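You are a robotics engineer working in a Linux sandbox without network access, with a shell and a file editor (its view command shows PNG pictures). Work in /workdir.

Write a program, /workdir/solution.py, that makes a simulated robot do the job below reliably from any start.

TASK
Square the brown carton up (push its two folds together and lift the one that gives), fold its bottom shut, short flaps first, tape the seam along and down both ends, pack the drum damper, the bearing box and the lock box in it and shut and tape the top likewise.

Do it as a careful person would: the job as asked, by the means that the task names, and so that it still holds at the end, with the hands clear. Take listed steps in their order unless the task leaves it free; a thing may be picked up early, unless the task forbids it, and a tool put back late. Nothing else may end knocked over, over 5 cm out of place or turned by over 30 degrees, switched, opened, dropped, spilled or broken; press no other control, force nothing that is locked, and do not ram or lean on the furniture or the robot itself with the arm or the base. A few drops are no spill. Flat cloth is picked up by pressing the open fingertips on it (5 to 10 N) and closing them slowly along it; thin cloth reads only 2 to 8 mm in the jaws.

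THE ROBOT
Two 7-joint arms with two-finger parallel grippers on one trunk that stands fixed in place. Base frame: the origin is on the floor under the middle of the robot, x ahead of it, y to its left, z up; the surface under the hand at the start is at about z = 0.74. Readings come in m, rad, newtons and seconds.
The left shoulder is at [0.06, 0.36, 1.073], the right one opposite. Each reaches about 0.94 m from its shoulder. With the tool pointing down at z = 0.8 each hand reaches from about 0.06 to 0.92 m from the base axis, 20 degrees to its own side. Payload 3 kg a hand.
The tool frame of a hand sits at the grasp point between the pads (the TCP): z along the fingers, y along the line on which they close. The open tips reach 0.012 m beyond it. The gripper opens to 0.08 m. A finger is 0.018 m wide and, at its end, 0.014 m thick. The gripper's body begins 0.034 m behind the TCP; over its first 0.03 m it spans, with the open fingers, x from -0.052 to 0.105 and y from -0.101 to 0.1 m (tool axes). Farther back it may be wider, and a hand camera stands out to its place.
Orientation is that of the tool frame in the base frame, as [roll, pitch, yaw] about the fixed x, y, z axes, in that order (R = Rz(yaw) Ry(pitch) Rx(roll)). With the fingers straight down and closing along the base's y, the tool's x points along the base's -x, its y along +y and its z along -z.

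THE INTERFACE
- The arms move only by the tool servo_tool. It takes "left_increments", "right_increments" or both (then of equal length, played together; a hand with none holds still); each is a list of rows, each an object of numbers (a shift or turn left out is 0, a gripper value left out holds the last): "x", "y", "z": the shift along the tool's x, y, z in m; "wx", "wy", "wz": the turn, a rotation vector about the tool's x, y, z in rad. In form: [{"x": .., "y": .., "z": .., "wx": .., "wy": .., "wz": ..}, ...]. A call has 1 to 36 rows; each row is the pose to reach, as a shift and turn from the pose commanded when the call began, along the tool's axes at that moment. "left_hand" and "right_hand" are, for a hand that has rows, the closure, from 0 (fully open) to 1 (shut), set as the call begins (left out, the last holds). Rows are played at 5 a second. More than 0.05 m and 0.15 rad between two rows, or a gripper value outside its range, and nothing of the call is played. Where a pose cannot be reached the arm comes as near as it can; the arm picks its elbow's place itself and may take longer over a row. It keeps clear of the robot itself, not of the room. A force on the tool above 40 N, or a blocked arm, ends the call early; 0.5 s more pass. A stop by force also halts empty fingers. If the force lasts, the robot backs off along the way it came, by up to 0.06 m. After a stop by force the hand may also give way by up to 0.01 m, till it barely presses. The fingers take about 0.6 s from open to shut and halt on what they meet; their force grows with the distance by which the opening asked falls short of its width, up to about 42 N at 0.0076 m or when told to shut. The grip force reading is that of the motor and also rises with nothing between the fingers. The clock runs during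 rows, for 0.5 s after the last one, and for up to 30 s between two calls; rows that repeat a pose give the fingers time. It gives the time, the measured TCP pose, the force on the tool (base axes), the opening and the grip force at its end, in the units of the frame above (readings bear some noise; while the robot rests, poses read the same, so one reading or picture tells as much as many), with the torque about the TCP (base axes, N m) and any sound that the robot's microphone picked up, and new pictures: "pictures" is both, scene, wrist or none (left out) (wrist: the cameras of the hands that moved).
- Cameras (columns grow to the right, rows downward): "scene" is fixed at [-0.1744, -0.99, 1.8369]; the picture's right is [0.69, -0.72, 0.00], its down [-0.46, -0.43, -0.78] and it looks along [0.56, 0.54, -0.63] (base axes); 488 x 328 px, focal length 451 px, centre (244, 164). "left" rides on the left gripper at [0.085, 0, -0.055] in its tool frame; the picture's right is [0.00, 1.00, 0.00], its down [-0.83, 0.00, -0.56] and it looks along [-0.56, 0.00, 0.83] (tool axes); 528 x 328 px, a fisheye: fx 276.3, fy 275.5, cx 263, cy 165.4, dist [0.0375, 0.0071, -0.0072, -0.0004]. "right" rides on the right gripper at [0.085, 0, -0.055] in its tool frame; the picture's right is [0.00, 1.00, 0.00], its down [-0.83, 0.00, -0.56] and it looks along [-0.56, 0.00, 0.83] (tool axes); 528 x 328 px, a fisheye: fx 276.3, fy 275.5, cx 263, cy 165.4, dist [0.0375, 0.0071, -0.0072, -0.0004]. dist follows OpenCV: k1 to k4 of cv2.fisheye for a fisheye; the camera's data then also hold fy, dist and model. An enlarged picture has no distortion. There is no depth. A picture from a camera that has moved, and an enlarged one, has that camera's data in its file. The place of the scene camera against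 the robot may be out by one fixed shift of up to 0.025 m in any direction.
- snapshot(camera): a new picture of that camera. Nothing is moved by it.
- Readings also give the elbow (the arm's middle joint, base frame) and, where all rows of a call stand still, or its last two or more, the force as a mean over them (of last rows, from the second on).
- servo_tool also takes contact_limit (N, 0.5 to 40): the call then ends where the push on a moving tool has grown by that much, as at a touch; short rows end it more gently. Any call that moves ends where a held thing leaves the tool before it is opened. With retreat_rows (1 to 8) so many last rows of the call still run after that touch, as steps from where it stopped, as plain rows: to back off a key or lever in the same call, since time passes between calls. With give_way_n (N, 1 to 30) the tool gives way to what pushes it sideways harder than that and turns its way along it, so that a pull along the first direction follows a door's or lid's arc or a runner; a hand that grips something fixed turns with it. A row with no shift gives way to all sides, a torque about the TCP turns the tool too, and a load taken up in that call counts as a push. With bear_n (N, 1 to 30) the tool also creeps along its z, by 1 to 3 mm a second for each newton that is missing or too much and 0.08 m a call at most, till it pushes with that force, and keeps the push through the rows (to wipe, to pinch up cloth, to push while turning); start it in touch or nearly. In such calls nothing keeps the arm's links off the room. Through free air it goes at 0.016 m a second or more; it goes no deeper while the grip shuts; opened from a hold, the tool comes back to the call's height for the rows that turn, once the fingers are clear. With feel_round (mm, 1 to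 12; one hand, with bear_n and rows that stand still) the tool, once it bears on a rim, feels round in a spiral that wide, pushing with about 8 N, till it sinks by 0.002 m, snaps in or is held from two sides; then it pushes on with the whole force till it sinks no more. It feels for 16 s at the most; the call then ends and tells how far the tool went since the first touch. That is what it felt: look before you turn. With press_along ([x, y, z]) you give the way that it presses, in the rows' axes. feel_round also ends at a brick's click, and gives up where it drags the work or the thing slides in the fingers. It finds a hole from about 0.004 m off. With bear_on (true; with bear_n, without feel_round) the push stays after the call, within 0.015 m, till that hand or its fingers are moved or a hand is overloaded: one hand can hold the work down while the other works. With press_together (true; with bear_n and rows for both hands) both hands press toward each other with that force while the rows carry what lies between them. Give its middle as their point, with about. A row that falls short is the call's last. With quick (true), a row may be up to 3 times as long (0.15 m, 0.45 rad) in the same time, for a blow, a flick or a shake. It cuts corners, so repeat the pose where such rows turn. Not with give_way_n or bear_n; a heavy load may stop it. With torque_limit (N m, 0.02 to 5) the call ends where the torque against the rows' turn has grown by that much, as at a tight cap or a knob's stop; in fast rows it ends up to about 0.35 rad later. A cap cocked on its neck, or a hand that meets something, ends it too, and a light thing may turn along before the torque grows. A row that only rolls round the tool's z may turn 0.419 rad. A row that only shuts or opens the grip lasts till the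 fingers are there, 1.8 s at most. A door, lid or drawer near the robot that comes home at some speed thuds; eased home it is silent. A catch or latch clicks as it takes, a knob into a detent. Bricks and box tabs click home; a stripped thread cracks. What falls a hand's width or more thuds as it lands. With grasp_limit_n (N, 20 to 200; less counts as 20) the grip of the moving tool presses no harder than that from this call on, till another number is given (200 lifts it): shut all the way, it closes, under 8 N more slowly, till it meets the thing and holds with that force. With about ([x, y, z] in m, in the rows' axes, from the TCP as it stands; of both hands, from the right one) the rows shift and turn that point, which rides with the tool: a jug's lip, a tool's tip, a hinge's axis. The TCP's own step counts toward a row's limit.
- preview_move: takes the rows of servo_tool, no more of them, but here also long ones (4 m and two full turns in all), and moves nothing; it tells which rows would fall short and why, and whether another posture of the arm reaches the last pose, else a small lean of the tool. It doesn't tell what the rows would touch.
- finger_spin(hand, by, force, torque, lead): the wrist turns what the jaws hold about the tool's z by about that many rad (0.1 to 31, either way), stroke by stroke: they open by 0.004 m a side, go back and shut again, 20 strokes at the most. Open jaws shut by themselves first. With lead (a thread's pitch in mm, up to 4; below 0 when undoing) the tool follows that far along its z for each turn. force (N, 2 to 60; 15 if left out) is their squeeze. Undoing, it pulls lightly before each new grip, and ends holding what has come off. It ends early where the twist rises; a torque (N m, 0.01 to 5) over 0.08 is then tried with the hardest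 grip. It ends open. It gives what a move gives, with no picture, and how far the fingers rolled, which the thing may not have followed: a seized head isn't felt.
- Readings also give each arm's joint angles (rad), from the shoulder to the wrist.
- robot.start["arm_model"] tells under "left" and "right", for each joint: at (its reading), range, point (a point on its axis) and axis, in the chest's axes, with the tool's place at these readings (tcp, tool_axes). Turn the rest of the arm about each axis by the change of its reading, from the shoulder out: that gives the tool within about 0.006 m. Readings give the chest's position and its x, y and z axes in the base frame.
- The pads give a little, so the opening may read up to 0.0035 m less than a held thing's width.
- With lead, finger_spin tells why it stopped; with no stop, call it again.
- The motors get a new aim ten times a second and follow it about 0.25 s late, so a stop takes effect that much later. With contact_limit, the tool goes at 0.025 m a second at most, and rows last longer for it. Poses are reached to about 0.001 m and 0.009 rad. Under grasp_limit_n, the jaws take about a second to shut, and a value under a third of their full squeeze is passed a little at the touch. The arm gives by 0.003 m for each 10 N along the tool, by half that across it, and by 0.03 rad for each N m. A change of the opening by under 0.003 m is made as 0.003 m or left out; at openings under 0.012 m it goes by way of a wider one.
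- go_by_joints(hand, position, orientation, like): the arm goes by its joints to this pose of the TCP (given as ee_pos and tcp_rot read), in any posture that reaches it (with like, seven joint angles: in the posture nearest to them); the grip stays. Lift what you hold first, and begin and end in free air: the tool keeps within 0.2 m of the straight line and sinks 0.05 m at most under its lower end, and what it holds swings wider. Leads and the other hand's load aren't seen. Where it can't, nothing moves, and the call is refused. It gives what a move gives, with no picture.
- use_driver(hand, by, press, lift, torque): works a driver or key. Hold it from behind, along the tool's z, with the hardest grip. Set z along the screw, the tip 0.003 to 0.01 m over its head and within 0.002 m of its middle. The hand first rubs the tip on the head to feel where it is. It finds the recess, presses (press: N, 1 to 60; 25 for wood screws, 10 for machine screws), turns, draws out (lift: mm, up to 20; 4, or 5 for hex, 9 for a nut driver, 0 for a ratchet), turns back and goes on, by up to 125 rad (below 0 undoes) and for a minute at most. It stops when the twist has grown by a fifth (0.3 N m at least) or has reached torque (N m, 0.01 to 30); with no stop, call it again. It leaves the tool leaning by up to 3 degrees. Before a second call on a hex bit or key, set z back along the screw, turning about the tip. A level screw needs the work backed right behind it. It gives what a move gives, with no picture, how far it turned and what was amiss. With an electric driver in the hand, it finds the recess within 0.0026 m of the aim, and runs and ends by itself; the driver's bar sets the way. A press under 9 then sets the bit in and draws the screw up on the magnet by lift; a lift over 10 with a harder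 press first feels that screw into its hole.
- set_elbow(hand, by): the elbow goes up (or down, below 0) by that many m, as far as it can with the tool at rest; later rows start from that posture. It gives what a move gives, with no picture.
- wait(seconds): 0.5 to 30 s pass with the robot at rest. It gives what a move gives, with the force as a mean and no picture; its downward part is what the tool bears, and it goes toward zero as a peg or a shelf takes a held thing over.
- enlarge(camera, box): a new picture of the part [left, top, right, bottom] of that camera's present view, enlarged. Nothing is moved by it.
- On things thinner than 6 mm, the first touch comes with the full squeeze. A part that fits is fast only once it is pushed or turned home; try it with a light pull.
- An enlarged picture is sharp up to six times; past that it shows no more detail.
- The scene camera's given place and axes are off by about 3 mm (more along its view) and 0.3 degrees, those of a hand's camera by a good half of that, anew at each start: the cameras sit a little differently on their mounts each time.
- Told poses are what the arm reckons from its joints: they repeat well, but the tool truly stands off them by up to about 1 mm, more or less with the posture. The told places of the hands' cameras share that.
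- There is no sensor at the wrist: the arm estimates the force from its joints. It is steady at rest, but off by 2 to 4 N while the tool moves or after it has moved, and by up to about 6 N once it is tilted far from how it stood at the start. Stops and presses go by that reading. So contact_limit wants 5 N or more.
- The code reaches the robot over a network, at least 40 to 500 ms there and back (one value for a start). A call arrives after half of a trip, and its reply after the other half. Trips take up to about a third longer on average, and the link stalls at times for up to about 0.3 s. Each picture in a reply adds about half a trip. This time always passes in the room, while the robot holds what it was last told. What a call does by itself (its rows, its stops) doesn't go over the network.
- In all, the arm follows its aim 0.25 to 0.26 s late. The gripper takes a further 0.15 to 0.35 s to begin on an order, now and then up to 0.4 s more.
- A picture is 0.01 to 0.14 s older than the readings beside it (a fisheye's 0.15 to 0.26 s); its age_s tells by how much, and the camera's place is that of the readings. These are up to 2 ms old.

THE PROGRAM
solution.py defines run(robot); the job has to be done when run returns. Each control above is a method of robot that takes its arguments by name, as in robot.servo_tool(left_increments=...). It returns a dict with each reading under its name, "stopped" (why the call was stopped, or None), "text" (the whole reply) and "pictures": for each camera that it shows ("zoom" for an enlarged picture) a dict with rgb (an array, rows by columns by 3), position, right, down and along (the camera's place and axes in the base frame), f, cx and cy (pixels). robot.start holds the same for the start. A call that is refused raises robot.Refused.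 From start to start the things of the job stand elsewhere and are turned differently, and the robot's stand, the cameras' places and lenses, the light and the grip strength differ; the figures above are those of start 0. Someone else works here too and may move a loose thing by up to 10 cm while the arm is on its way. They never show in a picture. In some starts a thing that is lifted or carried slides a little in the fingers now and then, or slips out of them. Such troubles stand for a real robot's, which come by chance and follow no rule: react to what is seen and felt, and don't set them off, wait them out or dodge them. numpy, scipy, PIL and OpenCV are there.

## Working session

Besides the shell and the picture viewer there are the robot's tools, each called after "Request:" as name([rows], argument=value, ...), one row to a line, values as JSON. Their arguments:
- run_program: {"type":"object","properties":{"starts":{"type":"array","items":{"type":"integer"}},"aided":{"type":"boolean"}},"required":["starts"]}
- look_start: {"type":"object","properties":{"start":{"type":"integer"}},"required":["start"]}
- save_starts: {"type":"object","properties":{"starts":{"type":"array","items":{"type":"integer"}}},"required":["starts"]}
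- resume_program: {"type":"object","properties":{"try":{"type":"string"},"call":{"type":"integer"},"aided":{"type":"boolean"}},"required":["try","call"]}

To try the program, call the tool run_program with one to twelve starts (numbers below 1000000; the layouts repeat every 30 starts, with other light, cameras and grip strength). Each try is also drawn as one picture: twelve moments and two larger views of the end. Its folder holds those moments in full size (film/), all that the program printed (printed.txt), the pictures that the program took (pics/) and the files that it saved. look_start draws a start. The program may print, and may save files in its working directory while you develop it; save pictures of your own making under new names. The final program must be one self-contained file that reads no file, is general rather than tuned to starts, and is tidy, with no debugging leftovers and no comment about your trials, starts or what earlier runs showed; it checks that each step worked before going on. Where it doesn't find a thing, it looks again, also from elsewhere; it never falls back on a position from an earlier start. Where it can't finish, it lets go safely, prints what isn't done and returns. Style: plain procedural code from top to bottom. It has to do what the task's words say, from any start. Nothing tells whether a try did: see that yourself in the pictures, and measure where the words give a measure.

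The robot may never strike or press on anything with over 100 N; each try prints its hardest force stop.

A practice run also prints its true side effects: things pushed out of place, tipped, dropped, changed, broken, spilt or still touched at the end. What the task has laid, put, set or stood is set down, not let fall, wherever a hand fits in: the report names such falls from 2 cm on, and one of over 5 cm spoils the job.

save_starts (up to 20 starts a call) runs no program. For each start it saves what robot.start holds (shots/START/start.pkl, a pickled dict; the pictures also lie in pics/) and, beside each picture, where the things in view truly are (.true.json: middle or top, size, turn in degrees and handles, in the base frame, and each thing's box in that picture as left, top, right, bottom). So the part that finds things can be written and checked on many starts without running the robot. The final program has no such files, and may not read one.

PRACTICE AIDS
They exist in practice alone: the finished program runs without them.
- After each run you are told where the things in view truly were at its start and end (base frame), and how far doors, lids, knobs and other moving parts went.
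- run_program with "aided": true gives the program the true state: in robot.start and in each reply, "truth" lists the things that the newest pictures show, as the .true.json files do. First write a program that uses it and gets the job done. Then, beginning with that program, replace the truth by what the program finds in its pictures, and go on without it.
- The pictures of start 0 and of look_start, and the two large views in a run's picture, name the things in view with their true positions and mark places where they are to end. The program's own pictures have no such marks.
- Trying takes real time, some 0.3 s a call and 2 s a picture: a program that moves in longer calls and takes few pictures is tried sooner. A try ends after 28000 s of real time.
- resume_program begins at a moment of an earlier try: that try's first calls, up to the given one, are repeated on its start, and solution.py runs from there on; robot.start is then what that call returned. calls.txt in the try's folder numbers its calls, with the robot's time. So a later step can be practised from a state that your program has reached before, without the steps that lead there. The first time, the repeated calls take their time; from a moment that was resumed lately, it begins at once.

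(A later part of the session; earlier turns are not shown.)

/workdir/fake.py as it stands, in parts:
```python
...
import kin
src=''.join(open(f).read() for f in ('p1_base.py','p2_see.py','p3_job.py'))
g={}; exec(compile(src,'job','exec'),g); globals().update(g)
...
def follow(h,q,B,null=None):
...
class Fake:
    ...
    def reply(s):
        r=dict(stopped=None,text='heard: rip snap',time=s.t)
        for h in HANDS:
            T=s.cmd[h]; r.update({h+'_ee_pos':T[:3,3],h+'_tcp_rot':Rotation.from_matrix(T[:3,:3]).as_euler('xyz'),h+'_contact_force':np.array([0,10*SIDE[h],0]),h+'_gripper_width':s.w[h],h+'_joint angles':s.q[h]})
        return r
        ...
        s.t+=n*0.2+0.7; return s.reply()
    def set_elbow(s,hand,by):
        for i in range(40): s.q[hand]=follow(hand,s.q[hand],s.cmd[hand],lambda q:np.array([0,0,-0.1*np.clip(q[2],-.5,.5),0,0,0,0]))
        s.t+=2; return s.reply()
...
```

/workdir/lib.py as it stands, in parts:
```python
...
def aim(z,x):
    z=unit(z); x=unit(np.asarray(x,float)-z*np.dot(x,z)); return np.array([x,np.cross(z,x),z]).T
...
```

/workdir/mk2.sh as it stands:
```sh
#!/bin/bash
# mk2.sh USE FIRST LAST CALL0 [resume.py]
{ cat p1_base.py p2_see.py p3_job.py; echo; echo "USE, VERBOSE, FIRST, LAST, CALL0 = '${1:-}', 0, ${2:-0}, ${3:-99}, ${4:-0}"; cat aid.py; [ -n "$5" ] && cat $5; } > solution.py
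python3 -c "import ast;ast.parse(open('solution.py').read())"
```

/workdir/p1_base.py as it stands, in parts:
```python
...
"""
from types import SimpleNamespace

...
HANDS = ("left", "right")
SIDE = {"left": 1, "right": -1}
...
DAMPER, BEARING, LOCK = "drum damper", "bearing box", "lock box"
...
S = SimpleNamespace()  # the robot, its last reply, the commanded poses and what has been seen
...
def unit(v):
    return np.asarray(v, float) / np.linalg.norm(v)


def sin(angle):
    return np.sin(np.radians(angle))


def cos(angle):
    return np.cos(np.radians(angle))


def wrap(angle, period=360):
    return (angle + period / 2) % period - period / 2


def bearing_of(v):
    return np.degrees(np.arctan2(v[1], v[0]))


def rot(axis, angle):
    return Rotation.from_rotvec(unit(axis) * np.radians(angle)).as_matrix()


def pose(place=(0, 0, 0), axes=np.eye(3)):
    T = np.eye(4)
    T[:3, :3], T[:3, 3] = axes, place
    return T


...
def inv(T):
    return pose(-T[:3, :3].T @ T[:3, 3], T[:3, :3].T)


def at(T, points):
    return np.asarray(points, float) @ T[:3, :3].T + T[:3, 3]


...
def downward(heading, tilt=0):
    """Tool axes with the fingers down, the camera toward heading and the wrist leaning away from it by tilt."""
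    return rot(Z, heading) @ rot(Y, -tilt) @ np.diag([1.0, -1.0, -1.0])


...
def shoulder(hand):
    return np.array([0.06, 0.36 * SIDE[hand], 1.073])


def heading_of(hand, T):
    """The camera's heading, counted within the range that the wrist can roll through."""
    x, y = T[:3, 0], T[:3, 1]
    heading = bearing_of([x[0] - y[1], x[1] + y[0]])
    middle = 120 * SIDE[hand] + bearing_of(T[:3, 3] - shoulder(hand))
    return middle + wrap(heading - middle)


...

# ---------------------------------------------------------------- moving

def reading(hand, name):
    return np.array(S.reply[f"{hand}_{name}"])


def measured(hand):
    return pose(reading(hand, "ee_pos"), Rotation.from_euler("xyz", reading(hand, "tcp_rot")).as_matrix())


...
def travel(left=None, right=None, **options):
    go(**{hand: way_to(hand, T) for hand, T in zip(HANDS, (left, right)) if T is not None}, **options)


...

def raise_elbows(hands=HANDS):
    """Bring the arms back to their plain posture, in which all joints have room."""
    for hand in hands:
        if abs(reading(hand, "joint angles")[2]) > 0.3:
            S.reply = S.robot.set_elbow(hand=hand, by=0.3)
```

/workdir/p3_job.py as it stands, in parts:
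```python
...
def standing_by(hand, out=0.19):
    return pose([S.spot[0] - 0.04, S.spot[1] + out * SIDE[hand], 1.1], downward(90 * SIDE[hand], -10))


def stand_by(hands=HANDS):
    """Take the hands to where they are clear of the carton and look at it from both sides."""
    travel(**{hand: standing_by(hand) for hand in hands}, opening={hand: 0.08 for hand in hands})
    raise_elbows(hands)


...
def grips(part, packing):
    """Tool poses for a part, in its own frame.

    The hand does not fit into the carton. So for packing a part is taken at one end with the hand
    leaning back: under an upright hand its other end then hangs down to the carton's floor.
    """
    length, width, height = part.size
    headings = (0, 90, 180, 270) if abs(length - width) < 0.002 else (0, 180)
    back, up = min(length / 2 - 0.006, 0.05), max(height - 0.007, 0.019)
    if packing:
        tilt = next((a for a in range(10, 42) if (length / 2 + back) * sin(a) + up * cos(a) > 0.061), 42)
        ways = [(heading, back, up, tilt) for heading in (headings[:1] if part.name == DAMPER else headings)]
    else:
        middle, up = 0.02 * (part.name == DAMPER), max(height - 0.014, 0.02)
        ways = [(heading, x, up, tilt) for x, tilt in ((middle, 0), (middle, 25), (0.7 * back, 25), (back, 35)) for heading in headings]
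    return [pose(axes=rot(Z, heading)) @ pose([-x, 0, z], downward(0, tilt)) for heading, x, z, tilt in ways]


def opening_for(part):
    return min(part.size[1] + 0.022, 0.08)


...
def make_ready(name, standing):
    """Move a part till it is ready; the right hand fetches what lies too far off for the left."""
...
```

```bash
cd /workdir && python3 - <<'E'
s=open('p1_base.py').read()
old=s[s.index("def heading_of("):s.index("# ---------------------------------------------------------------- moving")]
new='''def azimuth(hand, T):
    return bearing_of(at(T, [0, 0, -0.21]) - shoulder(hand))


def wrist_roll(hand, T):
    """About how far the last joint is turned at T; it has room from -209 to 119."""
    x, y = T[:3, 0], T[:3, 1]
    return wrap(SIDE[hand] * (bearing_of([x[0] - y[1], x[1] + y[0]]) - azimuth(hand, T)) - 135) - 45


def heading_of(hand, T):
    """The camera's heading, counted within the range that the wrist can roll through."""
    return azimuth(hand, T) + SIDE[hand] * (wrist_roll(hand, T) + 180)


def in_reach(hand, T):
    """Whether the arm gets to T without being stretched out and with room left in its wrist."""
    x, y, z = at(inv(T), shoulder(hand))
    out = (at(T, [0, 0, -0.21]) - shoulder(hand))[:2]
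    lean = np.degrees(np.arcsin(T[:2, 2] @ unit(out)))
    return np.hypot(np.hypot(x, y) - 0.088, z + 0.21) < 0.695 and -190 < wrist_roll(hand, T) < 90 and lean < 150 * np.linalg.norm(out) - 46


'''
s=s.replace(old,new)
old=s[s.index("def raise_elbows("):]
new='''def straighten(hands=HANDS):
    """Bring the arms back to their plain posture, in which all joints have room. The hands must be in free air."""
    for hand in hands:
        joints, T = reading(hand, "joint angles"), S.aim[hand]
        if abs(joints[2]) > 0.35 or abs(joints[4]) > 1.6:
            plain = np.radians([-SIDE[hand] * azimuth(hand, T), 20, 0, 105, 0, 55, wrist_roll(hand, T)])
            with suppress(S.robot.Refused):
                S.reply = S.robot.go_by_joints(hand=hand, position=T[:3, 3].tolist(), like=plain.tolist(),
                                               orientation=Rotation.from_matrix(T[:3, :3]).as_euler("xyz").tolist())
                S.aim[hand] = measured(hand)


'''
s=s.replace(old,new).replace("from types import SimpleNamespace","from contextlib import suppress\nfrom types import SimpleNamespace")
open('p1_base.py','w').write(s)
s=open('p3_job.py').read().replace("raise_elbows","straighten")
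old=s[s.index("    back, up = min(length / 2 - 0.006, 0.05)"):s.index("def opening_for")]
new='''    if packing:
        back, up = min(length / 2 - 0.006, 0.05), max(height - 0.007, 0.019)
        tilt = next((a for a in range(10, 42) if (length / 2 + back) * sin(a) + up * cos(a) > 0.061), 42)
        return [pose(axes=rot(Z, heading)) @ pose([-back, 0, up], downward(0, tilt)) for heading in (headings[:1] if part.name == DAMPER else headings)]
    middle = [-0.02 * (part.name == DAMPER), 0, max(height - 0.014, 0.02)]
    return [pose(middle, rot(Z, heading)) @ pose([-back, 0, 0], axes) for back, tilt in ((0, 0), (0, 20), (0.017, 25), (0.3 * min(length, 0.11), 25))
            for heading in headings for axes in (downward(0, tilt), downward(180, -tilt))]


'''
s=s.replace(old,new)
s=s.replace('''    travel(**{hand: standing_by(hand) for hand in hands}, opening={hand: 0.08 for hand in hands})
    straighten(hands)''','''    travel(**{hand: standing_by(hand) for hand in hands}, opening={hand: 0.08 for hand in hands})
    straighten(hands)''')
open('p3_job.py','w').write(s)
s=open('fake.py').read()
s=s.replace('''    def set_elbow(s,hand,by):''','''    def go_by_joints(s,hand,position,orientation,like):
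        q0=s.q[hand]; s.q[hand]=follow(hand,np.array(like),pose(position,Rotation.from_euler('xyz',orientation).as_matrix()))
        if TRACE: print('      J',hand,np.round(q0,2),np.round(like,2),np.round(s.q[hand],2))
        s.t+=2; return s.reply()
    def set_elbow(s,hand,by):''')
open('fake.py','w').write(s)
E
time python3 fake.py 3 0p 1p 6p 10p 12p 18p 19p 2>&1 | cut -c1-190 | awk '/^start/{n=0} {n++; if(n<10 || /^The|^Stop|staged/) print}'
```

```text
start 3
Stopped: the lock box is out of reach. Not done: clearing a place to work on; squaring the carton up; standing it bottom up; folding the bottom shut; taping the bottom; turning the carton up
   time 31
start 0p
   staged [([0.73, 0.31], 0), ([0.73, 0.4], 0), ([0.73, 0.22], 0)]
The carton is packed and taped at the bottom and the top.
   time 213
start 1p
   staged [([0.7, 0.31], 0), ([0.73, 0.4], 0), ([0.73, 0.22], 0)]
The carton is packed and taped at the bottom and the top.
   time 208
start 6p
   staged [([0.73, 0.31], 0), ([0.73, 0.4], 0), ([0.79, 0.18], -11)]
The carton is packed and taped at the bottom and the top.
   time 188
start 10p
   staged [([0.66, 0.34], 0), ([0.82, 0.25], 0), ([0.69, 0.23], -33)]
The carton is packed and taped at the bottom and the top.
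   time 194
start 12p
Stopped: the lock box is out of reach. Not done: clearing a place to work on; squaring the carton up; packing the drum damper; packing the bearing box; packing the lock box.
   time 31
start 18p
   staged [([0.73, 0.43], 0), ([0.73, 0.34], 0), ([0.73, 0.22], 0)]
The carton is packed and taped at the bottom and the top.
   time 217
start 19p
Stopped: the lock box is out of reach. Not done: clearing a place to work on; squaring the carton up; packing the drum damper; packing the bearing box; packing the lock box.
   time 31
real	0m11.576s
user	0m11.603s
sys	0m0.059s
```

```bash
cd /workdir && python3 - <<'E'
s=open('p3_job.py').read()
old=s[s.index("    middle = [-0.02 * (part.name == DAMPER)"):s.index("def opening_for")]
new='''    middle, end = [-0.02 * (part.name == DAMPER), 0, max(height - 0.012, 0.02)], 0.03 if part.name == DAMPER else length / 2 - 0.008
    ways = ((0, 0, 0), (0, 0, 20), (0, 180, -20), (end / 2, 0, 25), (end / 2, 180, -25), (end, 0, 25), (end, 180, -25), (end, 0, 38))
    return [pose(middle, rot(Z, heading)) @ pose([-back, 0, 0], downward(camera, tilt)) for back, camera, tilt in ways for heading in headings]


'''
s=s.replace(old,new)
open('p3_job.py','w').write(s)
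E
time python3 fake.py 3 12p 19p 2>&1 | cut -c1-190 | awk '/^start/{n=0} {n++; if(n<10 || /^The|^Stop|staged/) print}'
```

```text
start 3
   staged [([0.73, 0.31], 0), ([0.79, 0.19], 0), ([0.73, 0.4], 0)]
    quarter_turn:348 left q7 margin 0.67 err 0.000 jump 0.43 arm 0.27 [-0.03, 0.64, 0.63, 1.88, 1.62, 0.23, -2.98] [0.659, 0.008, 0.898]
    quarter_turn:347 left q7 margin 0.12 err 0.000 jump 0.01 arm 0.23 [0.13, 0.63, 0.43, 1.91, 2.15, 0.35, -3.53] [0.631, 0.008, 0.854]
The carton is packed and taped at the bottom and the top.
   time 601
start 12p
   staged [([0.73, 0.31], 0), ([0.73, 0.4], 0), ([0.76, 0.22], 0)]
The carton is packed and taped at the bottom and the top.
   time 212
start 19p
   staged [([0.73, 0.31], 45), ([0.64, 0.37], 0), ([0.73, 0.19], 45)]
The carton is packed and taped at the bottom and the top.
   time 221
real	0m10.214s
user	0m10.369s
sys	0m0.035s
```

```bash
cd /workdir
./mk2.sh && wc -l solution.py
```

```text
1060 solution.py
```

Request:
run_program(starts=[0,3,6,10], aided=true)

```text
start 0: the program ran to its end; ended at 12 s after 13 calls; force stops 0; side effects: none; picture: runs/037_start0/film.png
truly, at the start (base frame, m): brown carton middle [0.751, -0.132, 0.742], turned -108.0 degrees; drum damper middle [0.657, 0.073, 0.753], turned 12.0 degrees; brown carton inside top [0.709, -0.118, 0.818], turned -108.0 degrees; bearing box middle [0.701, 0.171, 0.752], turned -73.0 degrees; lock box middle [0.859, 0.174, 0.759], turned 8.0 degrees; brown carton back bottom flap middle [0.62, -0.247, 0.751], turned to 0.0 degrees (shut 90.0, open 0.0); brown carton back wall middle [0.704, -0.274, 0.751], turned to 178.0 degrees (shut 90.0, open 0.0); brown carton front bottom flap middle [0.666, -0.104, 0.742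], turned to 0.0 degrees (shut 90.0, open 0.0); brown carton back top flap middle [0.789, -0.302, 0.751], turned to 0.0 degrees (shut 90.0, open 0.0); brown carton left bottom flap middle [0.68, -0.077, 0.748], turned to 0.0 degrees (shut 90.0, open 0.0); brown carton left wall middle [0.76, -0.103, 0.748], turned to 2.0 degrees (shut 90.0, open 0.0); brown carton front top flap middle [0.835, -0.16, 0.742], turned to 0.0 degrees (shut 90.0, open 0.0)
truly, at the end (base frame, m): drum damper middle [0.657, 0.073, 0.753], turned 12.0 degrees; brown carton inside top [0.709, -0.118, 0.818], turned -108.0 degrees; bearing box middle [0.701, 0.171, 0.752], turned -73.0 degrees; lock box middle [0.859, 0.174, 0.759], turned 8.0 degrees; brown carton left bottom flap middle [0.68, -0.077, 0.748], turned to 0.0 degrees (shut 90.0, open 0.0); brown carton front bottom flap middle [0.666, -0.104, 0.742], turned to 0.0 degrees (shut 90.0, open 0.0); brown carton right bottom flap middle [0.614, -0.277, 0.744], turned to -0.0 degrees (shut 90.0, open 0.0); brown carton right wall middle [0.695, -0.303, 0.744], turned to 2.0 degrees (shut 90.0, open 0.0); brown carton back bottom flap middle [0.62, -0.247, 0.751], turned to 0.0 degrees (shut 90.0, open 0.0); brown carton left wall middle [0.76, -0.103, 0.748], turned to 2.0 degrees (shut 90.0, open 0.0); brown carton back wall middle [0.704, -0.274, 0.751], turned to 178.0 degrees (shut 90.0, open 0.0)
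truly, parts that move: brown carton back bottom flap turns from 90 (shut) to 0 (open) degrees: 0 at the start, 0 to 0 on the way, 0 at the end; brown carton back wall turns from 90 (shut) to 0 (open) degrees: 178 at the start, 178 to 178 on the way, 178 at the end; brown carton front bottom flap turns from 90 (shut) to 0 (open) degrees: 0 at the start, 0 to 0 on the way, 0 at the end; brown carton back top flap turns from 90 (shut) to 0 (open) degrees: 0 at the start, 0 to 0 on the way, 0 at the end; brown carton left bottom flap turns from 90 (shut) to 0 (open) degrees: 0 at the start, 0 to 0 on the way, 0 at the end; brown carton left wall turns from 90 (shut) to 0 (open) degrees: 2 at the start, 2 to 2 on the way, 2 at the end; brown carton front top flap turns from 90 (shut) to 0 (open) degrees: 0 at the start, 0 to 0 on the way, 0 at the end; brown carton left top flap turns from 90 (shut) to 0 (open) degrees: 0 at the start, 0 to 0 on the way, 0 at the end
== finding the things #0 t0
   flat #4 true ([0.728, -0.203], -18) seen None
   gun #4 true None seen None
   part #4 drum damper true ([0.657, 0.073], 12) seen None
   part #4 bearing box true ([0.701, 0.171], -73) seen None
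   part #4 lock box true ([0.859, 0.174], 8) seen None
   flat #8 true ([0.728, -0.203], -18) seen None
   gun #8 true None seen None
   part #8 drum damper true ([0.657, 0.073], 12) seen None
   part #8 bearing box true ([0.701, 0.171], -73) seen None
   part #8 lock box true ([0.859, 0.174], 8) seen None
   flat #12 true ([0.728, -0.203], -18) seen None
   gun #12 true None seen None
   part #12 drum damper true ([0.657, 0.073], 12) seen None
   part #12 bearing box true ([0.701, 0.171], -73) seen None
   part #12 lock box true ([0.859, 0.174], 8) seen None
Stopped: not found: tape gun. Not done: finding the things; clearing a place to work on; squaring the carton up; standing it bottom up; folding the bottom shut; taping the bottom; turning the carton upright; spreading the top flaps; packing the drum damper; packing the bearing box; packing the lock box; folding the top shut; taping the top.

start 3: the program ran to its end; ended at 17 s after 13 calls; force stops 0; side effects: none; picture: runs/037_start3/film.png
truly, at the start (base frame, m): brown carton middle [0.672, -0.145, 0.742], turned -85.0 degrees; drum damper middle [0.797, 0.063, 0.753], turned 2.0 degrees; brown carton inside top [0.627, -0.149, 0.818], turned -85.0 degrees; bearing box middle [0.716, 0.176, 0.752], turned -51.0 degrees; lock box middle [0.905, 0.147, 0.759], turned -16.0 degrees; brown carton back bottom flap middle [0.597, -0.302, 0.751], turned to 0.0 degrees (shut 90.0, open 0.0); brown carton right bottom flap middle [0.604, -0.332, 0.744], turned to -0.0 degrees (shut 90.0, open 0.0); brown carton front bottom flap middle [0.583, -0.153, 0.742], turned to 0.0 degrees (shut 90.0, open 0.0); brown carton back wall middle [0.686, -0.294, 0.751], turned to 178.0 degrees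 (shut 90.0, open 0.0); brown carton left bottom flap middle [0.584, -0.123, 0.748], turned to 0.0 degrees (shut 90.0, open 0.0); brown carton right wall middle [0.689, -0.324, 0.744], turned to 2.0 degrees (shut 90.0, open 0.0); brown carton left wall middle [0.669, -0.115, 0.748], turned to 2.0 degrees (shut 90.0, open 0.0); brown carton back top flap middle [0.774, -0.285, 0.751], turned to 0.0 degrees (shut 90.0, open 0.0); brown carton right top flap middle [0.773, -0.316, 0.744], turned to -0.0 degrees (shut 90.0, open 0.0); brown carton left top flap middle [0.754, -0.107, 0.748], turned to 0.0 degrees (shut 90.0, open 0.0); brown carton front top flap middle [0.76, -0.136, 0.742], turned to 0.0 degrees (shut 90.0, open 0.0)
truly, at the end (base frame, m): brown carton middle [0.672, -0.145, 0.742], turned -85.0 degrees; drum damper middle [0.797, 0.063, 0.753], turned 2.0 degrees; brown carton inside top [0.627, -0.149, 0.818], turned -85.0 degrees; bearing box middle [0.716, 0.176, 0.752], turned -51.0 degrees; lock box middle [0.905, 0.147, 0.759], turned -16.0 degrees; brown carton right bottom flap middle [0.604, -0.332, 0.744], turned to -0.0 degrees (shut 90.0, open 0.0); brown carton left bottom flap middle [0.584, -0.123, 0.748], turned to 0.0 degrees (shut 90.0, open 0.0); brown carton back bottom flap middle [0.597, -0.302, 0.751], turned to 0.0 degrees (shut 90.0, open 0.0); brown carton left wall middle [0.669, -0.115, 0.748], turned to 2.0 degrees (shut 90.0, open 0.0); brown carton front bottom flap middle [0.583, -0.153, 0.742], turned to 0.0 degrees (shut 90.0, open 0.0); brown carton right wall middle [0.689, -0.324, 0.744], turned to 2.0 degrees (shut 90.0, open 0.0); brown carton back wall middle [0.686, -0.294, 0.751], turned to 178.0 degrees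 (shut 90.0, open 0.0); brown carton left top flap middle [0.754, -0.107, 0.748], turned to 0.0 degrees (shut 90.0, open 0.0)
truly, parts that move: brown carton back bottom flap turns from 90 (shut) to 0 (open) degrees: 0 at the start, 0 to 0 on the way, 0 at the end; brown carton right bottom flap turns from 90 (shut) to 0 (open) degrees: -0 at the start, -0 to -0 on the way, -0 at the end; brown carton front bottom flap turns from 90 (shut) to 0 (open) degrees: 0 at the start, 0 to 0 on the way, 0 at the end; brown carton back wall turns from 90 (shut) to 0 (open) degrees: 178 at the start, 178 to 178 on the way, 178 at the end; brown carton left bottom flap turns from 90 (shut) to 0 (open) degrees: 0 at the start, 0 to 0 on the way, 0 at the end; brown carton right wall turns from 90 (shut) to 0 (open) degrees: 2 at the start, 2 to 2 on the way, 2 at the end; brown carton left wall turns from 90 (shut) to 0 (open) degrees: 2 at the start, 2 to 2 on the way, 2 at the end; brown carton back top flap turns from 90 (shut) to 0 (open) degrees: 0 at the start, 0 to 0 on the way, 0 at the end
== finding the things #0 t0
   flat #4 true ([0.679, -0.22], 5) seen None
   gun #4 true None seen None
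   part #4 drum damper true ([0.797, 0.063], 2) seen None
   part #4 bearing box true ([0.716, 0.176], -51) seen None
   part #4 lock box true ([0.905, 0.147], -16) seen None
   flat #8 true ([0.679, -0.22], 5) seen None
   gun #8 true None seen None
   part #8 drum damper true ([0.797, 0.063], 2) seen None
   part #8 bearing box true ([0.716, 0.176], -51) seen None
   part #8 lock box true ([0.905, 0.147], -16) seen None
   flat #12 true ([0.679, -0.22], 5) seen None
   gun #12 true None seen None
   part #12 drum damper true ([0.797, 0.063], 2) seen None
   part #12 bearing box true ([0.716, 0.176], -51) seen None
   part #12 lock box true ([0.905, 0.147], -16) seen None
Stopped: not found: tape gun. Not done: finding the things; clearing a place to work on; squaring the carton up; standing it bottom up; folding the bottom shut; taping the bottom; turning the carton upright; spreading the top flaps; packing the drum damper; packing the bearing box; packing the lock box; folding the top shut; taping the top.

start 6: the program ran to its end; ended at 120 s after 66 calls; force stops 0; side effects: none; picture: runs/037_start6/film.png
truly, at the start (base frame, m): brown carton middle [0.692, -0.172, 0.742], turned -63.0 degrees; drum damper middle [0.761, 0.059, 0.753], turned -41.0 degrees; brown carton inside top [0.653, -0.192, 0.818], turned -63.0 degrees; bearing box middle [0.61, 0.147, 0.752], turned -84.0 degrees; lock box middle [0.791, 0.185, 0.759], turned -11.0 degrees; brown carton back bottom flap middle [0.68, -0.346, 0.751], turned to 0.0 degrees (shut 90.0, open 0.0); brown carton front bottom flap middle [0.613, -0.212, 0.742], turned to 0.0 degrees (shut 90.0, open 0.0); brown carton back wall middle [0.759, -0.306, 0.751], turned to 178.0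 degrees (shut 90.0, open 0.0); brown carton left bottom flap middle [0.603, -0.183, 0.748], turned to 0.0 degrees (shut 90.0, open 0.0); red tape gun middle [0.762, -0.5, 0.769], turned 6.0 degrees; brown carton left wall middle [0.679, -0.145, 0.748], turned to 2.0 degrees (shut 90.0, open 0.0); brown carton back top flap middle [0.839, -0.267, 0.751], turned to 0.0 degrees (shut 90.0, open 0.0); brown carton front top flap middle [0.772, -0.133, 0.742], turned to 0.0 degrees (shut 90.0, open 0.0); brown carton left top flap middle [0.755, -0.107, 0.748], turned to 0.0 degrees (shut 90.0, open 0.0)
truly, at the end (base frame, m): brown carton middle [0.666, -0.007, 0.742], turned -91.0 degrees; drum damper middle [0.725, 0.31, 0.753], turned 0.0 degrees; brown carton inside top [0.621, -0.006, 0.818], turned -91.0 degrees; bearing box middle [0.725, 0.4, 0.752], turned 0.0 degrees; lock box middle [0.791, 0.185, 0.759], turned -11.0 degrees; brown carton back bottom flap middle [0.575, -0.142, 0.808], turned to 0.0 degrees (shut 90.0, open 0.0); brown carton left bottom flap middle [0.582, 0.032, 0.776], turned to 0.1 degrees (shut 90.0, open 0.0); brown carton back wall middle [0.663, -0.143, 0.808], turned to 155.6 degrees (shut 90.0, open 0.0); brown carton right bottom flap middle [0.578, -0.179, 0.773], turned to 0.1 degrees (shut 90.0, open 0.0); brown carton left wall middle [0.667, 0.031, 0.776], turned to 24.4 degrees (shut 90.0, open 0.0); brown carton right wall middle [0.663, -0.181, 0.773], turned to 24.4 degrees (shut 90.0, open 0.0); brown carton back top flap middle [0.752, -0.145, 0.808], turned to 0.0 degrees (shut 90.0, open 0.0); brown carton front bottom flap middle [0.577, -0.005, 0.742], turned to 0.1 degrees (shut 90.0, open 0.0); brown carton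 left top flap middle [0.752, 0.029, 0.776], turned to 0.0 degrees (shut 90.0, open 0.0); brown carton right top flap middle [0.748, -0.182, 0.773], turned to -0.0 degrees (shut 90.0, open 0.0)
truly, parts that move: brown carton back bottom flap turns from 90 (shut) to 0 (open) degrees: 0 at the start, 0 to 0 on the way, 0 at the end; brown carton front bottom flap turns from 90 (shut) to 0 (open) degrees: 0 at the start, 0 to 0.2 on the way, 0.1 at the end; brown carton back wall turns from 90 (shut) to 0 (open) degrees: 178 at the start, 101.6 to 178 on the way, 155.6 at the end; brown carton left bottom flap turns from 90 (shut) to 0 (open) degrees: 0 at the start, 0 to 0.1 on the way, 0.1 at the end; brown carton left wall turns from 90 (shut) to 0 (open) degrees: 2 at the start, 2 to 78.4 on the way, 24.4 at the end; brown carton back top flap turns from 90 (shut) to 0 (open) degrees: 0 at the start, 0 to 0 on the way, 0 at the end; brown carton front top flap turns from 90 (shut) to 0 (open) degrees: 0 at the start, 0 to 0 on the way, 0 at the end; brown carton left top flap turns from 90 (shut) to 0 (open) degrees: 0 at the start, 0 to 0 on the way, 0 at the end
== finding the things #0 t0
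   flat #4 true ([0.726, -0.239], 27) seen None
   gun #4 true ([0.762, -0.5], 6) seen None
   part #4 drum damper true ([0.761, 0.059], -41) seen None
   part #4 bearing box true ([0.61, 0.147], -84) seen None
   part #4 lock box true ([0.791, 0.185], -11) seen None
== clearing a place to work on #4 t3
   part #8 drum damper true ([0.761, 0.059], -41) seen None
   part #21 bearing box true ([0.61, 0.147], -84) seen None
  ! #27 ['set_down:456', 'make_ready:474'] stopped in row 5 (left hand): the force on the tool changed by as much as was asked; the commanded pose now lies on the row's line, as far a
== squaring the carton up #29 t52
   flat #34 true ([0.726, -0.239], 27) seen None
   flat #44 true ([0.664, -0.16], -1) seen None
   carton #61 None dz -0.0437 tip 0.0 short [0.1, 0.1] other [0.0, 0.0, 0.0, -0.0]
   carton #65 None dz -0.0436 tip 0.2 short [0.1, 0.1] other [None, 0.0, 0.0, -0.0]
Stopped: the carton did not open. Not done: squaring the carton up; standing it bottom up; folding the bottom shut; taping the bottom; turning the carton upright; spreading the top flaps; packing the drum damper; packing the bearing box; packing the lock box; folding the top shut; taping the top.

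start 10: the program ran to its end; ended at 124 s after 66 calls; force stops 0; side effects: none; picture: runs/037_start10/film.png
truly, at the start (base frame, m): brown carton middle [0.722, -0.096, 0.742], turned -112.0 degrees; drum damper middle [0.742, 0.062, 0.753], turned -6.0 degrees; brown carton inside top [0.68, -0.079, 0.818], turned -112.0 degrees; bearing box middle [0.603, 0.097, 0.752], turned -89.0 degrees; lock box middle [0.688, 0.233, 0.759], turned -33.0 degrees; brown carton back bottom flap middle [0.582, -0.201, 0.751], turned to 0.0 degrees (shut 90.0, open 0.0); brown carton right bottom flap middle [0.575, -0.231, 0.744], turned to -0.0 degrees (shut 90.0, open 0.0); brown carton back wall middle [0.665, -0.235, 0.751], turned to 178.0 degrees (shut 90.0, open 0.0); brown carton front bottom flap middle [0.639, -0.063, 0.742], turned to 0.0 degrees (shut 90.0, open 0.0); brown carton left bottom flap middle [0.655, -0.036, 0.748], turned to 0.0 degrees (shut 90.0, open 0.0); brown carton left wall middle [0.733, -0.069, 0.748], turned to 2.0 degrees (shut 90.0, open 0.0); brown carton back top flap middle [0.747, -0.269, 0.751], turned to 0.0 degrees (shut 90.0, open 0.0); brown carton front top flap middle [0.804, -0.13, 0.742], turned to 0.0 degrees (shut 90.0, open 0.0); brown carton left top flap middle [0.812, -0.101, 0.748], turned to 0.0 degrees (shut 90.0, open 0.0)
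truly, at the end (base frame, m): brown carton middle [0.659, 0.007, 0.742], turned -89.0 degrees; drum damper middle [0.665, 0.34, 0.753], turned 0.0 degrees; brown carton inside top [0.614, 0.006, 0.818], turned -89.0 degrees; bearing box middle [0.815, 0.25, 0.752], turned 0.0 degrees; lock box middle [0.688, 0.233, 0.759], turned -33.0 degrees; brown carton back bottom flap middle [0.573, -0.131, 0.808], turned to 0.0 degrees (shut 90.0, open 0.0); brown carton left bottom flap middle [0.573, 0.043, 0.777], turned to 0.0 degrees (shut 90.0, open 0.0); brown carton back wall middle [0.662, -0.129, 0.808], turned to 155.4 degrees (shut 90.0, open 0.0); brown carton right bottom flap middle [0.578, -0.169, 0.773], turned to 0.1 degrees (shut 90.0, open 0.0); brown carton left wall middle [0.658, 0.045, 0.777], turned to 24.6 degrees (shut 90.0, open 0.0); brown carton right wall middle [0.663, -0.167, 0.773], turned to 24.6 degrees (shut 90.0, open 0.0); brown carton front bottom flap middle [0.57, 0.005, 0.742], turned to 0.1 degrees (shut 90.0, open 0.0); brown carton back top flap middle [0.751, -0.127, 0.808], turned to 0.0 degrees (shut 90.0, open 0.0); brown carton left top flap middle [0.743, 0.046, 0.777], turned to 0.0 degrees (shut 90.0, open 0.0); brown carton right top flap middle [0.748, -0.165, 0.773], turned to -0.0 degrees (shut 90.0, open 0.0)
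truly, parts that move: brown carton back bottom flap turns from 90 (shut) to 0 (open) degrees: 0 at the start, 0 to 0 on the way, 0 at the end; brown carton right bottom flap turns from 90 (shut) to 0 (open) degrees: -0 at the start, -0 to 0.1 on the way, 0.1 at the end; brown carton back wall turns from 90 (shut) to 0 (open) degrees: 178 at the start, 101.5 to 178 on the way, 155.4 at the end; brown carton front bottom flap turns from 90 (shut) to 0 (open) degrees: 0 at the start, 0 to 0.1 on the way, 0.1 at the end; brown carton left bottom flap turns from 90 (shut) to 0 (open) degrees: 0 at the start, 0 to 0 on the way, 0 at the end; brown carton left wall turns from 90 (shut) to 0 (open) degrees: 2 at the start, 2 to 78.5 on the way, 24.6 at the end; brown carton back top flap turns from 90 (shut) to 0 (open) degrees: 0 at the start, 0 to 0 on the way, 0 at the end; brown carton front top flap turns from 90 (shut) to 0 (open) degrees: 0 at the start, 0 to 0.1 on the way, 0.1 at the end
== finding the things #0 t0
   flat #4 true ([0.694, -0.166], -22) seen None
   gun #4 true ([0.731, -0.561], 17) seen None
   part #4 drum damper true ([0.742, 0.062], -6) seen None
   part #4 bearing box true ([0.603, 0.097], -89) seen None
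   part #4 lock box true ([0.688, 0.233], -33) seen None
== clearing a place to work on #4 t3
   part #8 drum damper true ([0.742, 0.062], -6) seen None
  ! #14 ['set_down:456', 'make_ready:474'] stopped in row 5 (left hand): the force on the tool changed by as much as was asked; the commanded pose now lies on the row's line, as far a
   part #21 bearing box true ([0.603, 0.097], -89) seen None
== squaring the carton up #29 t56
   flat #34 true ([0.694, -0.166], -22) seen None
   flat #44 true ([0.662, -0.151], 1) seen None
   carton #61 None dz -0.0435 tip 0.3 short [0.0, 0.1] other [0.1, 0.0, 0.0, -0.0]
   carton #65 None dz -0.0433 tip 0.5 short [0.0, 0.1] other [None, 0.0, 0.0, -0.0]
Stopped: the carton did not open. Not done: squaring the carton up; standing it bottom up; folding the bottom shut; taping the bottom; turning the carton upright; spreading the top flaps; packing the drum damper; packing the bearing box; packing the lock box; folding the top shut; taping the top.
```

```bash
cd /workdir && sed -n '/== squaring/,$p' runs/037_start6/moves.txt | cut -c1-260; ls runs/037_start6 runs/037_start6/pics | head -40
```

```text
== squaring the carton up
#30 t53 lift_to:225 l [0.7246, 0.401, 0.95] F[0.0, -0.0, -0.0] w0.0778
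#31 t56 find_flat_carton:488 l [0.6205, 0.0202, 1.1002] F[1.0, 1.0, 0.0] w0.0778 r [0.6204, -0.3799, 1.0999] F[-1.0, 2.0, 0.0] w0.0800
#35 t61 slide_flat_carton:518 l [0.6406, -0.1479, 0.818] F[2.0, 2.0, 0.0] w0.0000 r [0.7493, -0.3608, 0.8188] F[1.0, 0.0, -1.0] w0.0000
#36 t62 slide_flat_carton:519 l [0.6408, -0.1477, 0.7709] F[1.0, 1.0, 0.0] w0.0000 r [0.7499, -0.3603, 0.7709] F[-1.0, -0.0, 1.0] w0.0000
#37 t64 slide_flat_carton:521 l [0.6401, -0.1481, 0.7617] F[-3.0, 4.0, 9.0] w0.0000 r [0.751, -0.3605, 0.7642] F[-4.0, 1.0, 15.0] w0.0000
#38 t68 slide_flat_carton:522 l [0.6265, -0.0373, 0.7617] F[2.0, -2.0, 8.0] w0.0000 r [0.6292, -0.2759, 0.7643] F[4.0, -4.0, 13.0] w0.0000
#39 t69 slide_flat_carton:523 l [0.6253, -0.0351, 0.786] F[0.0, -0.0, -2.0] w0.0000 r [0.625, -0.2743, 0.7862] F[-1.0, 0.0, 0.0] w0.0000
#40 t71 lift_to:225 l [0.6251, -0.0352, 0.9495] F[1.0, 0.0, 1.0] w0.0000 r [0.625, -0.2745, 0.9501] F[-1.0, -1.0, 0.0] w0.0000
#41 t73 find_flat_carton:488 l [0.6204, 0.0195, 1.1004] F[0.0, 1.0, 0.0] w0.0796 r [0.6208, -0.3801, 1.1006] F[1.0, -0.0, 0.0] w0.0800
#45 t77 lift_fold:552 l [0.6673, 0.0444, 0.8313] F[1.0, 1.0, 1.0] w0.0396 r [0.6604, -0.3646, 0.8305] F[0.0, 0.0, 1.0] w0.0400
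#46 t79 lift_fold:553 l [0.6669, 0.0415, 0.7624] F[0.0, 0.0, 2.0] w0.0396 r [0.6607, -0.3618, 0.7639] F[-0.0, 0.0, 0.0] w0.0400
#47 t80 lift_fold:554 l [0.6674, 0.0413, 0.7534] F[-1.0, 1.0, 7.0] w0.0397 r [0.6609, -0.3612, 0.7537] F[1.0, 3.0, 4.0] w0.0400
#48 t82 lift_fold:557 l [0.6671, 0.0379, 0.7548] F[1.0, 0.0, 2.0] w0.0396 r [0.6605, -0.3572, 0.7601] F[1.0, 1.0, -0.0] w0.0400
#49 t84 lift_fold:558 l [0.6689, 0.0302, 0.7548] F[-0.0, 19.0, 4.0] w0.0396 r [0.6611, -0.3498, 0.7607] F[-2.0, -15.0, 0.0] w0.0400
#50 t85 lift_fold:558 l [0.6692, 0.0301, 0.7548] F[-1.0, 27.0, 5.0] w0.0396 r [0.6609, -0.3476, 0.7828] F[-0.0, -23.0, 2.0] w0.0400
#51 t88 lift_fold:559 l [0.6676, 0.0304, 0.7548] F[2.0, 10.0, 1.0] w0.0396 r [0.6609, -0.3322, 0.826] F[0.0, -8.0, 3.0] w0.0400
#52 t93 lift_fold:564 l [0.6696, 0.0823, 0.7582] F[-0.0, 7.0, 6.0] w0.0396 r [0.6637, -0.2021, 0.9002] F[1.0, -4.0, 0.0] w0.0400
#53 t95 lift_fold:565 l [0.6682, 0.151, 0.9053] F[2.0, 0.0, 0.0] w0.0396
#54 t103 lift_fold:566 r [0.6653, -0.0981, 0.8583] F[1.0, -1.0, -0.0] w0.0400
#55 t106 lift_fold:566 r [0.6653, -0.0981, 0.8583] F[1.0, -1.0, -0.0] w0.0400
#56 t110 lift_fold:567 r [0.6632, -0.239, 0.897] F[-0.0, 1.0, 1.0] w0.0400
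#57 t111 lift_fold:568 r [0.6628, -0.2791, 0.9467] F[2.0, 1.0, -0.0] w0.0400
#58 t113 stand_by:299 l [0.6202, 0.1098, 1.101] F[0.0, 1.0, -0.0] w0.0796 r [0.6204, -0.2699, 1.1004] F[-0.0, -1.0, -1.0] w0.0800
#62 t116 check_carton:312 l [0.5415, 0.1094, 1.1403] F[0.0, 2.0, 1.0] w0.0796 r [0.5408, -0.27, 1.1404] F[-0.0, 1.0, 1.0] w0.0800
#66 t120 let_go:904 l [0.5404, 0.1097, 1.1403] F[1.0, 1.0, 1.0] w0.0796 r [0.5409, -0.27, 1.1404] F[-0.0, 1.0, 1.0] w0.0800
runs/037_start6:
calls.txt
film
film.png
looks.json
moves.txt
pics
printed.txt
solution.py

runs/037_start6/pics:
000_left.json
000_left.png
000_right.json
000_right.png
000_scene.json
000_scene.png
003_left.json
003_left.png
004_right.json
004_right.png
009_left.json
009_left.png
026_left.json
026_left.png
042_left.json
042_left.png
043_right.json
043_right.png
054_left.json
054_left.png
055_right.json
055_right.png
077_left.json
077_left.png
078_right.json
078_right.png
082_left.json
082_left.png
083_right.json
```

View /workdir/runs/037_start6/film.png

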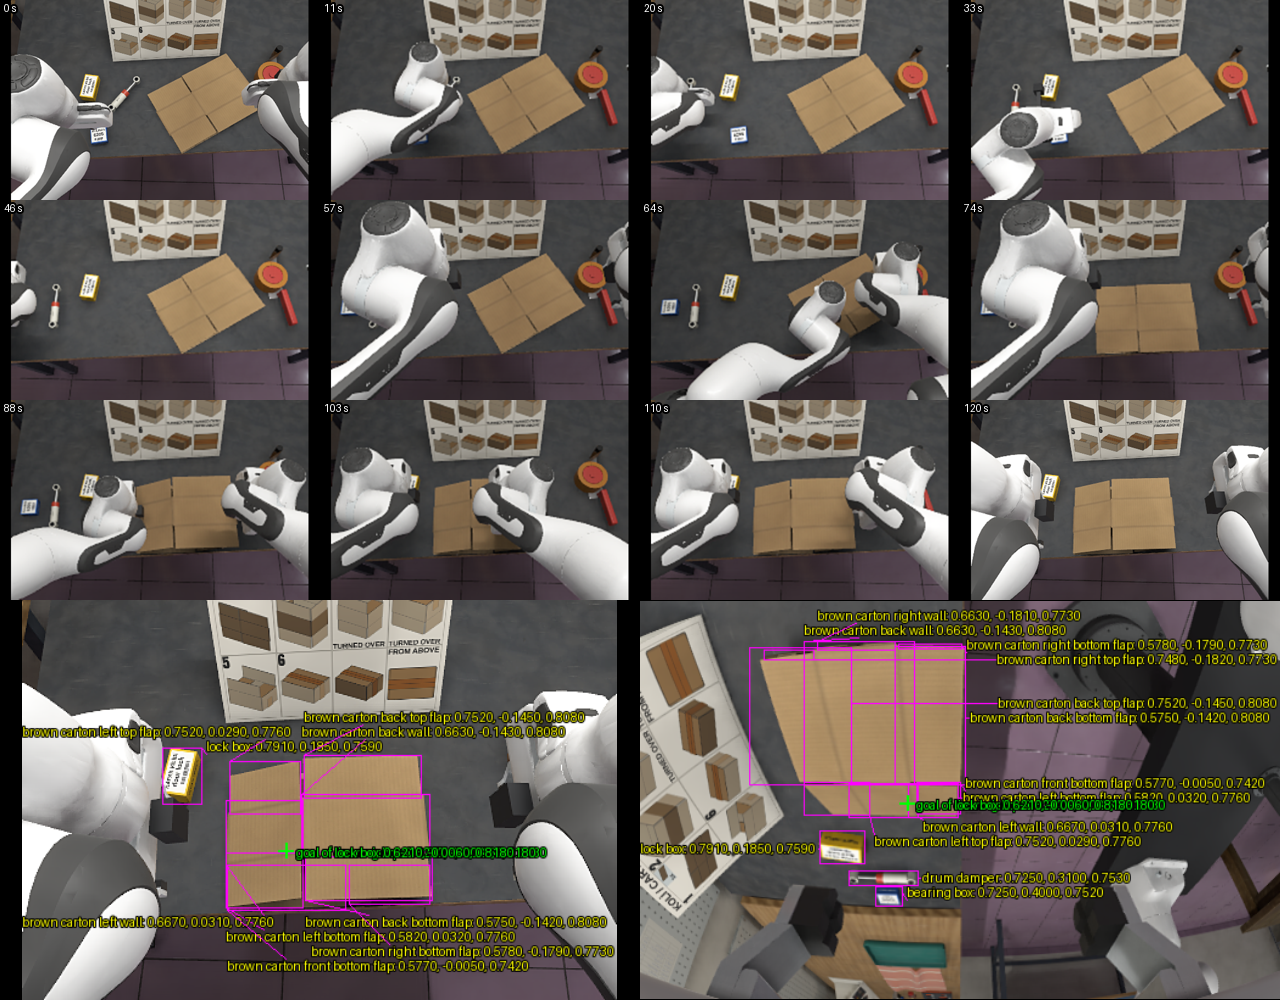

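```bash
cd /workdir && cat e1.py; cut -c1-200 runs/011*/printed.txt | head -70
```

```text
L,W=0.21,0.15
def run(robot):
    begin(robot)
    c=S.truth['brown carton']; yaw=c['yaw']+90
    F=pose([*c['centre'][:2],0.74],rot(Z,yaw))@pose([0,0.105,0])  # origin at fold A
    def PL(y,z,tilt=9): return F@pose([0,y,z],rot(X,-tilt)@rot(Z,-90)@DOWN)@pose([0.008,0,-0.012])
    def PR(y,z,tilt=12): return F@pose([0,y,z],rot(X,tilt)@rot(Z,-90)@DOWN)@pose([-0.008,0,-0.012])
    move(left=PL(0.02,0.15),right=PR(-0.38,0.15),grip={'left':0.5,'right':0.5},quiet=True)
    move(left=PL(0.01,0.02),right=PR(-0.37,0.025),step=0.02,quiet=True)
    zl,zr=0.004,0.009
    move(left=[PL(0.005,0.008),PL(0.005,zl)],right=[PR(-0.365,0.015),PR(-0.365,zr)],step=0.006,rest=2,quiet=True)
    move(left=PL(-0.008,zl),right=PR(-0.352,zr),step=0.004,rest=1,quiet=True)
    def both(th,pre,rad=0):
        t=np.radians(th); sh=0.5*W*(1-np.cos(min(t,np.pi/2)))
        back=max(0,0.019-0.068/np.tan(t))
        return dict(left=PL(-pre-sh+back,zl+np.clip(th-30,0,40)*0.0001,9+np.clip((th-30)*0.4,0,16)),right=PR(-L-(W-rad)*np.cos(t)+pre-sh,0.004+(W-rad)*np.sin(t),12+np.clip(th-30,0,60)*0.2))
    for th,pre in ((10,.012),(18,.008),(28,.004),(40,0.002),(55,0.002),(70,0.002),(80,0.001),(90,0.001)):
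        move(**both(th,pre),step=0.008,turn=0.06,rest=1,pictures='scene')
        print(th,end=''); angles()
    move(right=both(90,0.001,0.003)['right'],rest=1)
    move(left=[shifted(S.cmd['left'],[0,0.03,0.03]),shifted(S.cmd['left'],[-0.05,0.2,0.2])],pictures='scene'); angles()
    for th in (100,110,120,130,140,150,160,140,120,110,100,90,80):
        move(right=both(th,0.001,0.003)['right'],step=0.008,rest=1,pictures='scene')
        print(th,end=''); angles()
    move(right=shifted(S.cmd['right'],[0,-0.05,0.05]),step=0.008,rest=1,pictures='scene'); angles()
t11.4 l [0.6659, -0.0321, 0.7545] F[-4.0, 22.4, 2.5] w0.04 r [0.6954, -0.4078, 0.7827] F[1.7, -22.8, 1.7] w0.04  
10    back_wall=169 left_wall=11 | in [[0.63, -0.15, 0.818], -85.0] [[0.675, -0.147, 0.742], -85.0, 0]
t13.3 l [0.6655, -0.0341, 0.7546] F[-0.2, 13.8, -0.8] w0.04 r [0.6956, -0.4054, 0.8032] F[3.0, -13.9, 2.4] w0.04  
18    back_wall=161 left_wall=19 | in [[0.63, -0.153, 0.818], -85.0] [[0.675, -0.149, 0.742], -85.0, 0]
t15.4 l [0.6644, -0.0388, 0.7544] F[1.2, 7.2, -2.3] w0.04 r [0.6951, -0.4006, 0.8256] F[2.5, -8.1, 1.1] w0.04  
28    back_wall=152 left_wall=28 | in [[0.63, -0.158, 0.818], -85.0] [[0.674, -0.154, 0.742], -85.0, 0]
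t17.4 l [0.6642, -0.0462, 0.7539] F[0.6, 2.1, -3.5] w0.04 r [0.6938, -0.3921, 0.8509] F[3.2, -5.5, 1.7] w0.04  
40    back_wall=140 left_wall=40 | in [[0.63, -0.167, 0.819], -85.0] [[0.674, -0.163, 0.742], -85.0, 0]
t19.5 l [0.6655, -0.0596, 0.7545] F[1.0, 2.5, -4.0] w0.04 r [0.6927, -0.3782, 0.8766] F[2.3, -4.3, 1.9] w0.04  
55    back_wall=124 left_wall=56 | in [[0.631, -0.183, 0.82], -85.0] [[0.676, -0.178, 0.743], -85.0, 1]
t21.5 l [0.6667, -0.0727, 0.7549] F[0.3, 0.6, -3.1] w0.04 r [0.6914, -0.3645, 0.892] F[2.2, -0.4, 1.9] w0.04 stopped in row 5 (left hand): the force on the tool passed its limit at 40 N (the readings 
70    back_wall=111 left_wall=69 | in [[0.633, -0.197, 0.821], -85.0] [[0.677, -0.192, 0.744], -85.0, 1]
t23.1 l [0.6668, -0.075, 0.7549] F[0.6, 0.2, -4.3] w0.04 r [0.6917, -0.3603, 0.8945] F[2.5, -3.0, 0.2] w0.04 stopped in row 3 (left hand): the force on the tool passed its limit at 40 N (the readings 
80    back_wall=109 left_wall=71 right_wall=71 | in [[0.633, -0.2, 0.821], -85.0] [[0.678, -0.194, 0.744], -85.0, 1]
t25.2 l [0.6674, -0.0837, 0.7554] F[-0.1, 3.0, -4.3] w0.04 r [0.6892, -0.3364, 0.9033] F[1.2, -4.6, 2.9] w0.04  
90    back_wall=90 left_wall=90 right_wall=90 | in [[0.635, -0.223, 0.82], -85.0] [[0.68, -0.218, 0.743], -85.0, 1]
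t26.7 r [0.6895, -0.3365, 0.9031] F[-0.2, -4.5, 8.4] w0.04  
t30.0 l [0.6168, 0.115, 0.9555] F[3.5, -2.4, -3.6] w0.04  
    back_wall=90 left_wall=90 right_wall=90 | in [[0.636, -0.223, 0.818], -85.0] [[0.68, -0.218, 0.742], -85.0, 0]
t32.3 r [0.6871, -0.309, 0.901] F[-1.3, -2.0, 10.0] w0.04  
100    back_wall=80 left_wall=100 right_wall=100 | in [[0.636, -0.223, 0.819], -84.0] [[0.68, -0.218, 0.742], -84.0, 0]
t34.3 r [0.6851, -0.2834, 0.8938] F[0.8, -0.5, 8.9] w0.04  
110    back_wall=69 left_wall=111 right_wall=111 | in [[0.636, -0.223, 0.818], -84.0] [[0.68, -0.218, 0.742], -84.0, 0]
t36.4 r [0.6824, -0.262, 0.8784] F[2.5, -2.3, 2.6] w0.04  
120    back_wall=60 left_wall=120 right_wall=120 | in [[0.635, -0.219, 0.818], -85.0] [[0.679, -0.215, 0.742], -85.0, 0]
t38.5 r [0.6812, -0.2412, 0.8643] F[1.2, -1.6, 1.7] w0.04  
130    back_wall=50 left_wall=130 right_wall=130 | in [[0.635, -0.216, 0.818], -85.0] [[0.68, -0.212, 0.742], -85.0, 0]
t40.6 r [0.6812, -0.227, 0.854] F[1.4, -6.7, 17.3] w0.0402  
140    back_wall=45 left_wall=135 right_wall=135 | in [[0.636, -0.211, 0.818], -85.0] [[0.681, -0.207, 0.742], -85.0, 0]
t42.5 r [0.6838, -0.2215, 0.8523] F[4.1, 1.2, 1.9] w0.04 stopped in row 4 (right hand): the force on the tool passed its limit at 48 N (the readings are from after the stop); the commanded pose is now
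150    back_wall=45 left_wall=135 right_wall=135 | in [[0.637, -0.204, 0.818], -85.0] [[0.682, -0.199, 0.742], -85.0, 0]
t44.5 r [0.6862, -0.218, 0.8502] F[4.0, 1.0, 1.1] w0.04 stopped in row 5 (right hand): the force on the tool passed its limit at 47 N (the readings are from after the stop); the commanded pose is now 
160    back_wall=45 left_wall=135 right_wall=135 | in [[0.638, -0.198, 0.818], -85.0] [[0.682, -0.194, 0.742], -85.0, 0]
t46.1 r [0.6785, -0.2243, 0.8465] F[4.0, 1.1, 2.2] w0.04  
140    back_wall=46 left_wall=134 right_wall=134 | in [[0.636, -0.198, 0.818], -85.0] [[0.681, -0.194, 0.742], -85.0, 0]
t48.8 r [0.6818, -0.2627, 0.8796] F[3.1, -0.5, 0.5] w0.04  
120    back_wall=70 left_wall=110 right_wall=110 | in [[0.635, -0.191, 0.818], -85.0] [[0.68, -0.187, 0.742], -85.0, 0]
t50.9 r [0.6837, -0.2859, 0.8905] F[1.7, 0.1, 0.0] w0.04  
110    back_wall=81 left_wall=99 right_wall=99 | in [[0.635, -0.19, 0.818], -85.0] [[0.68, -0.187, 0.742], -85.0, 0]
t53.0 r [0.6861, -0.3101, 0.8971] F[2.7, 0.3, -0.6] w0.04  
100    back_wall=89 left_wall=91 right_wall=91 | in [[0.635, -0.19, 0.818], -85.0] [[0.68, -0.187, 0.742], -85.0, 0]
t55.1 r [0.6882, -0.336, 0.8995] F[1.6, -0.4, -1.1] w0.04  
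90    back_wall=89 left_wall=91 right_wall=91 | in [[0.635, -0.19, 0.818], -85.0] [[0.68, -0.187, 0.742], -85.0, 0]
t56.8 r [0.6896, -0.3481, 0.8968] F[1.7, 0.1, 1.0] w0.04  
80    back_wall=89 left_wall=91 right_wall=91 | in [[0.635, -0.19, 0.818], -85.0] [[0.68, -0.187, 0.742], -85.0, 0]
t59.8 r [0.6886, -0.3983, 0.9476] F[1.4, 1.2, -0.2] w0.04  
    back_wall=89 left_wall=91 right_wall=91 | in [[0.635, -0.19, 0.818], -85.0] [[0.68, -0.187, 0.742], -85.0, 0]
```

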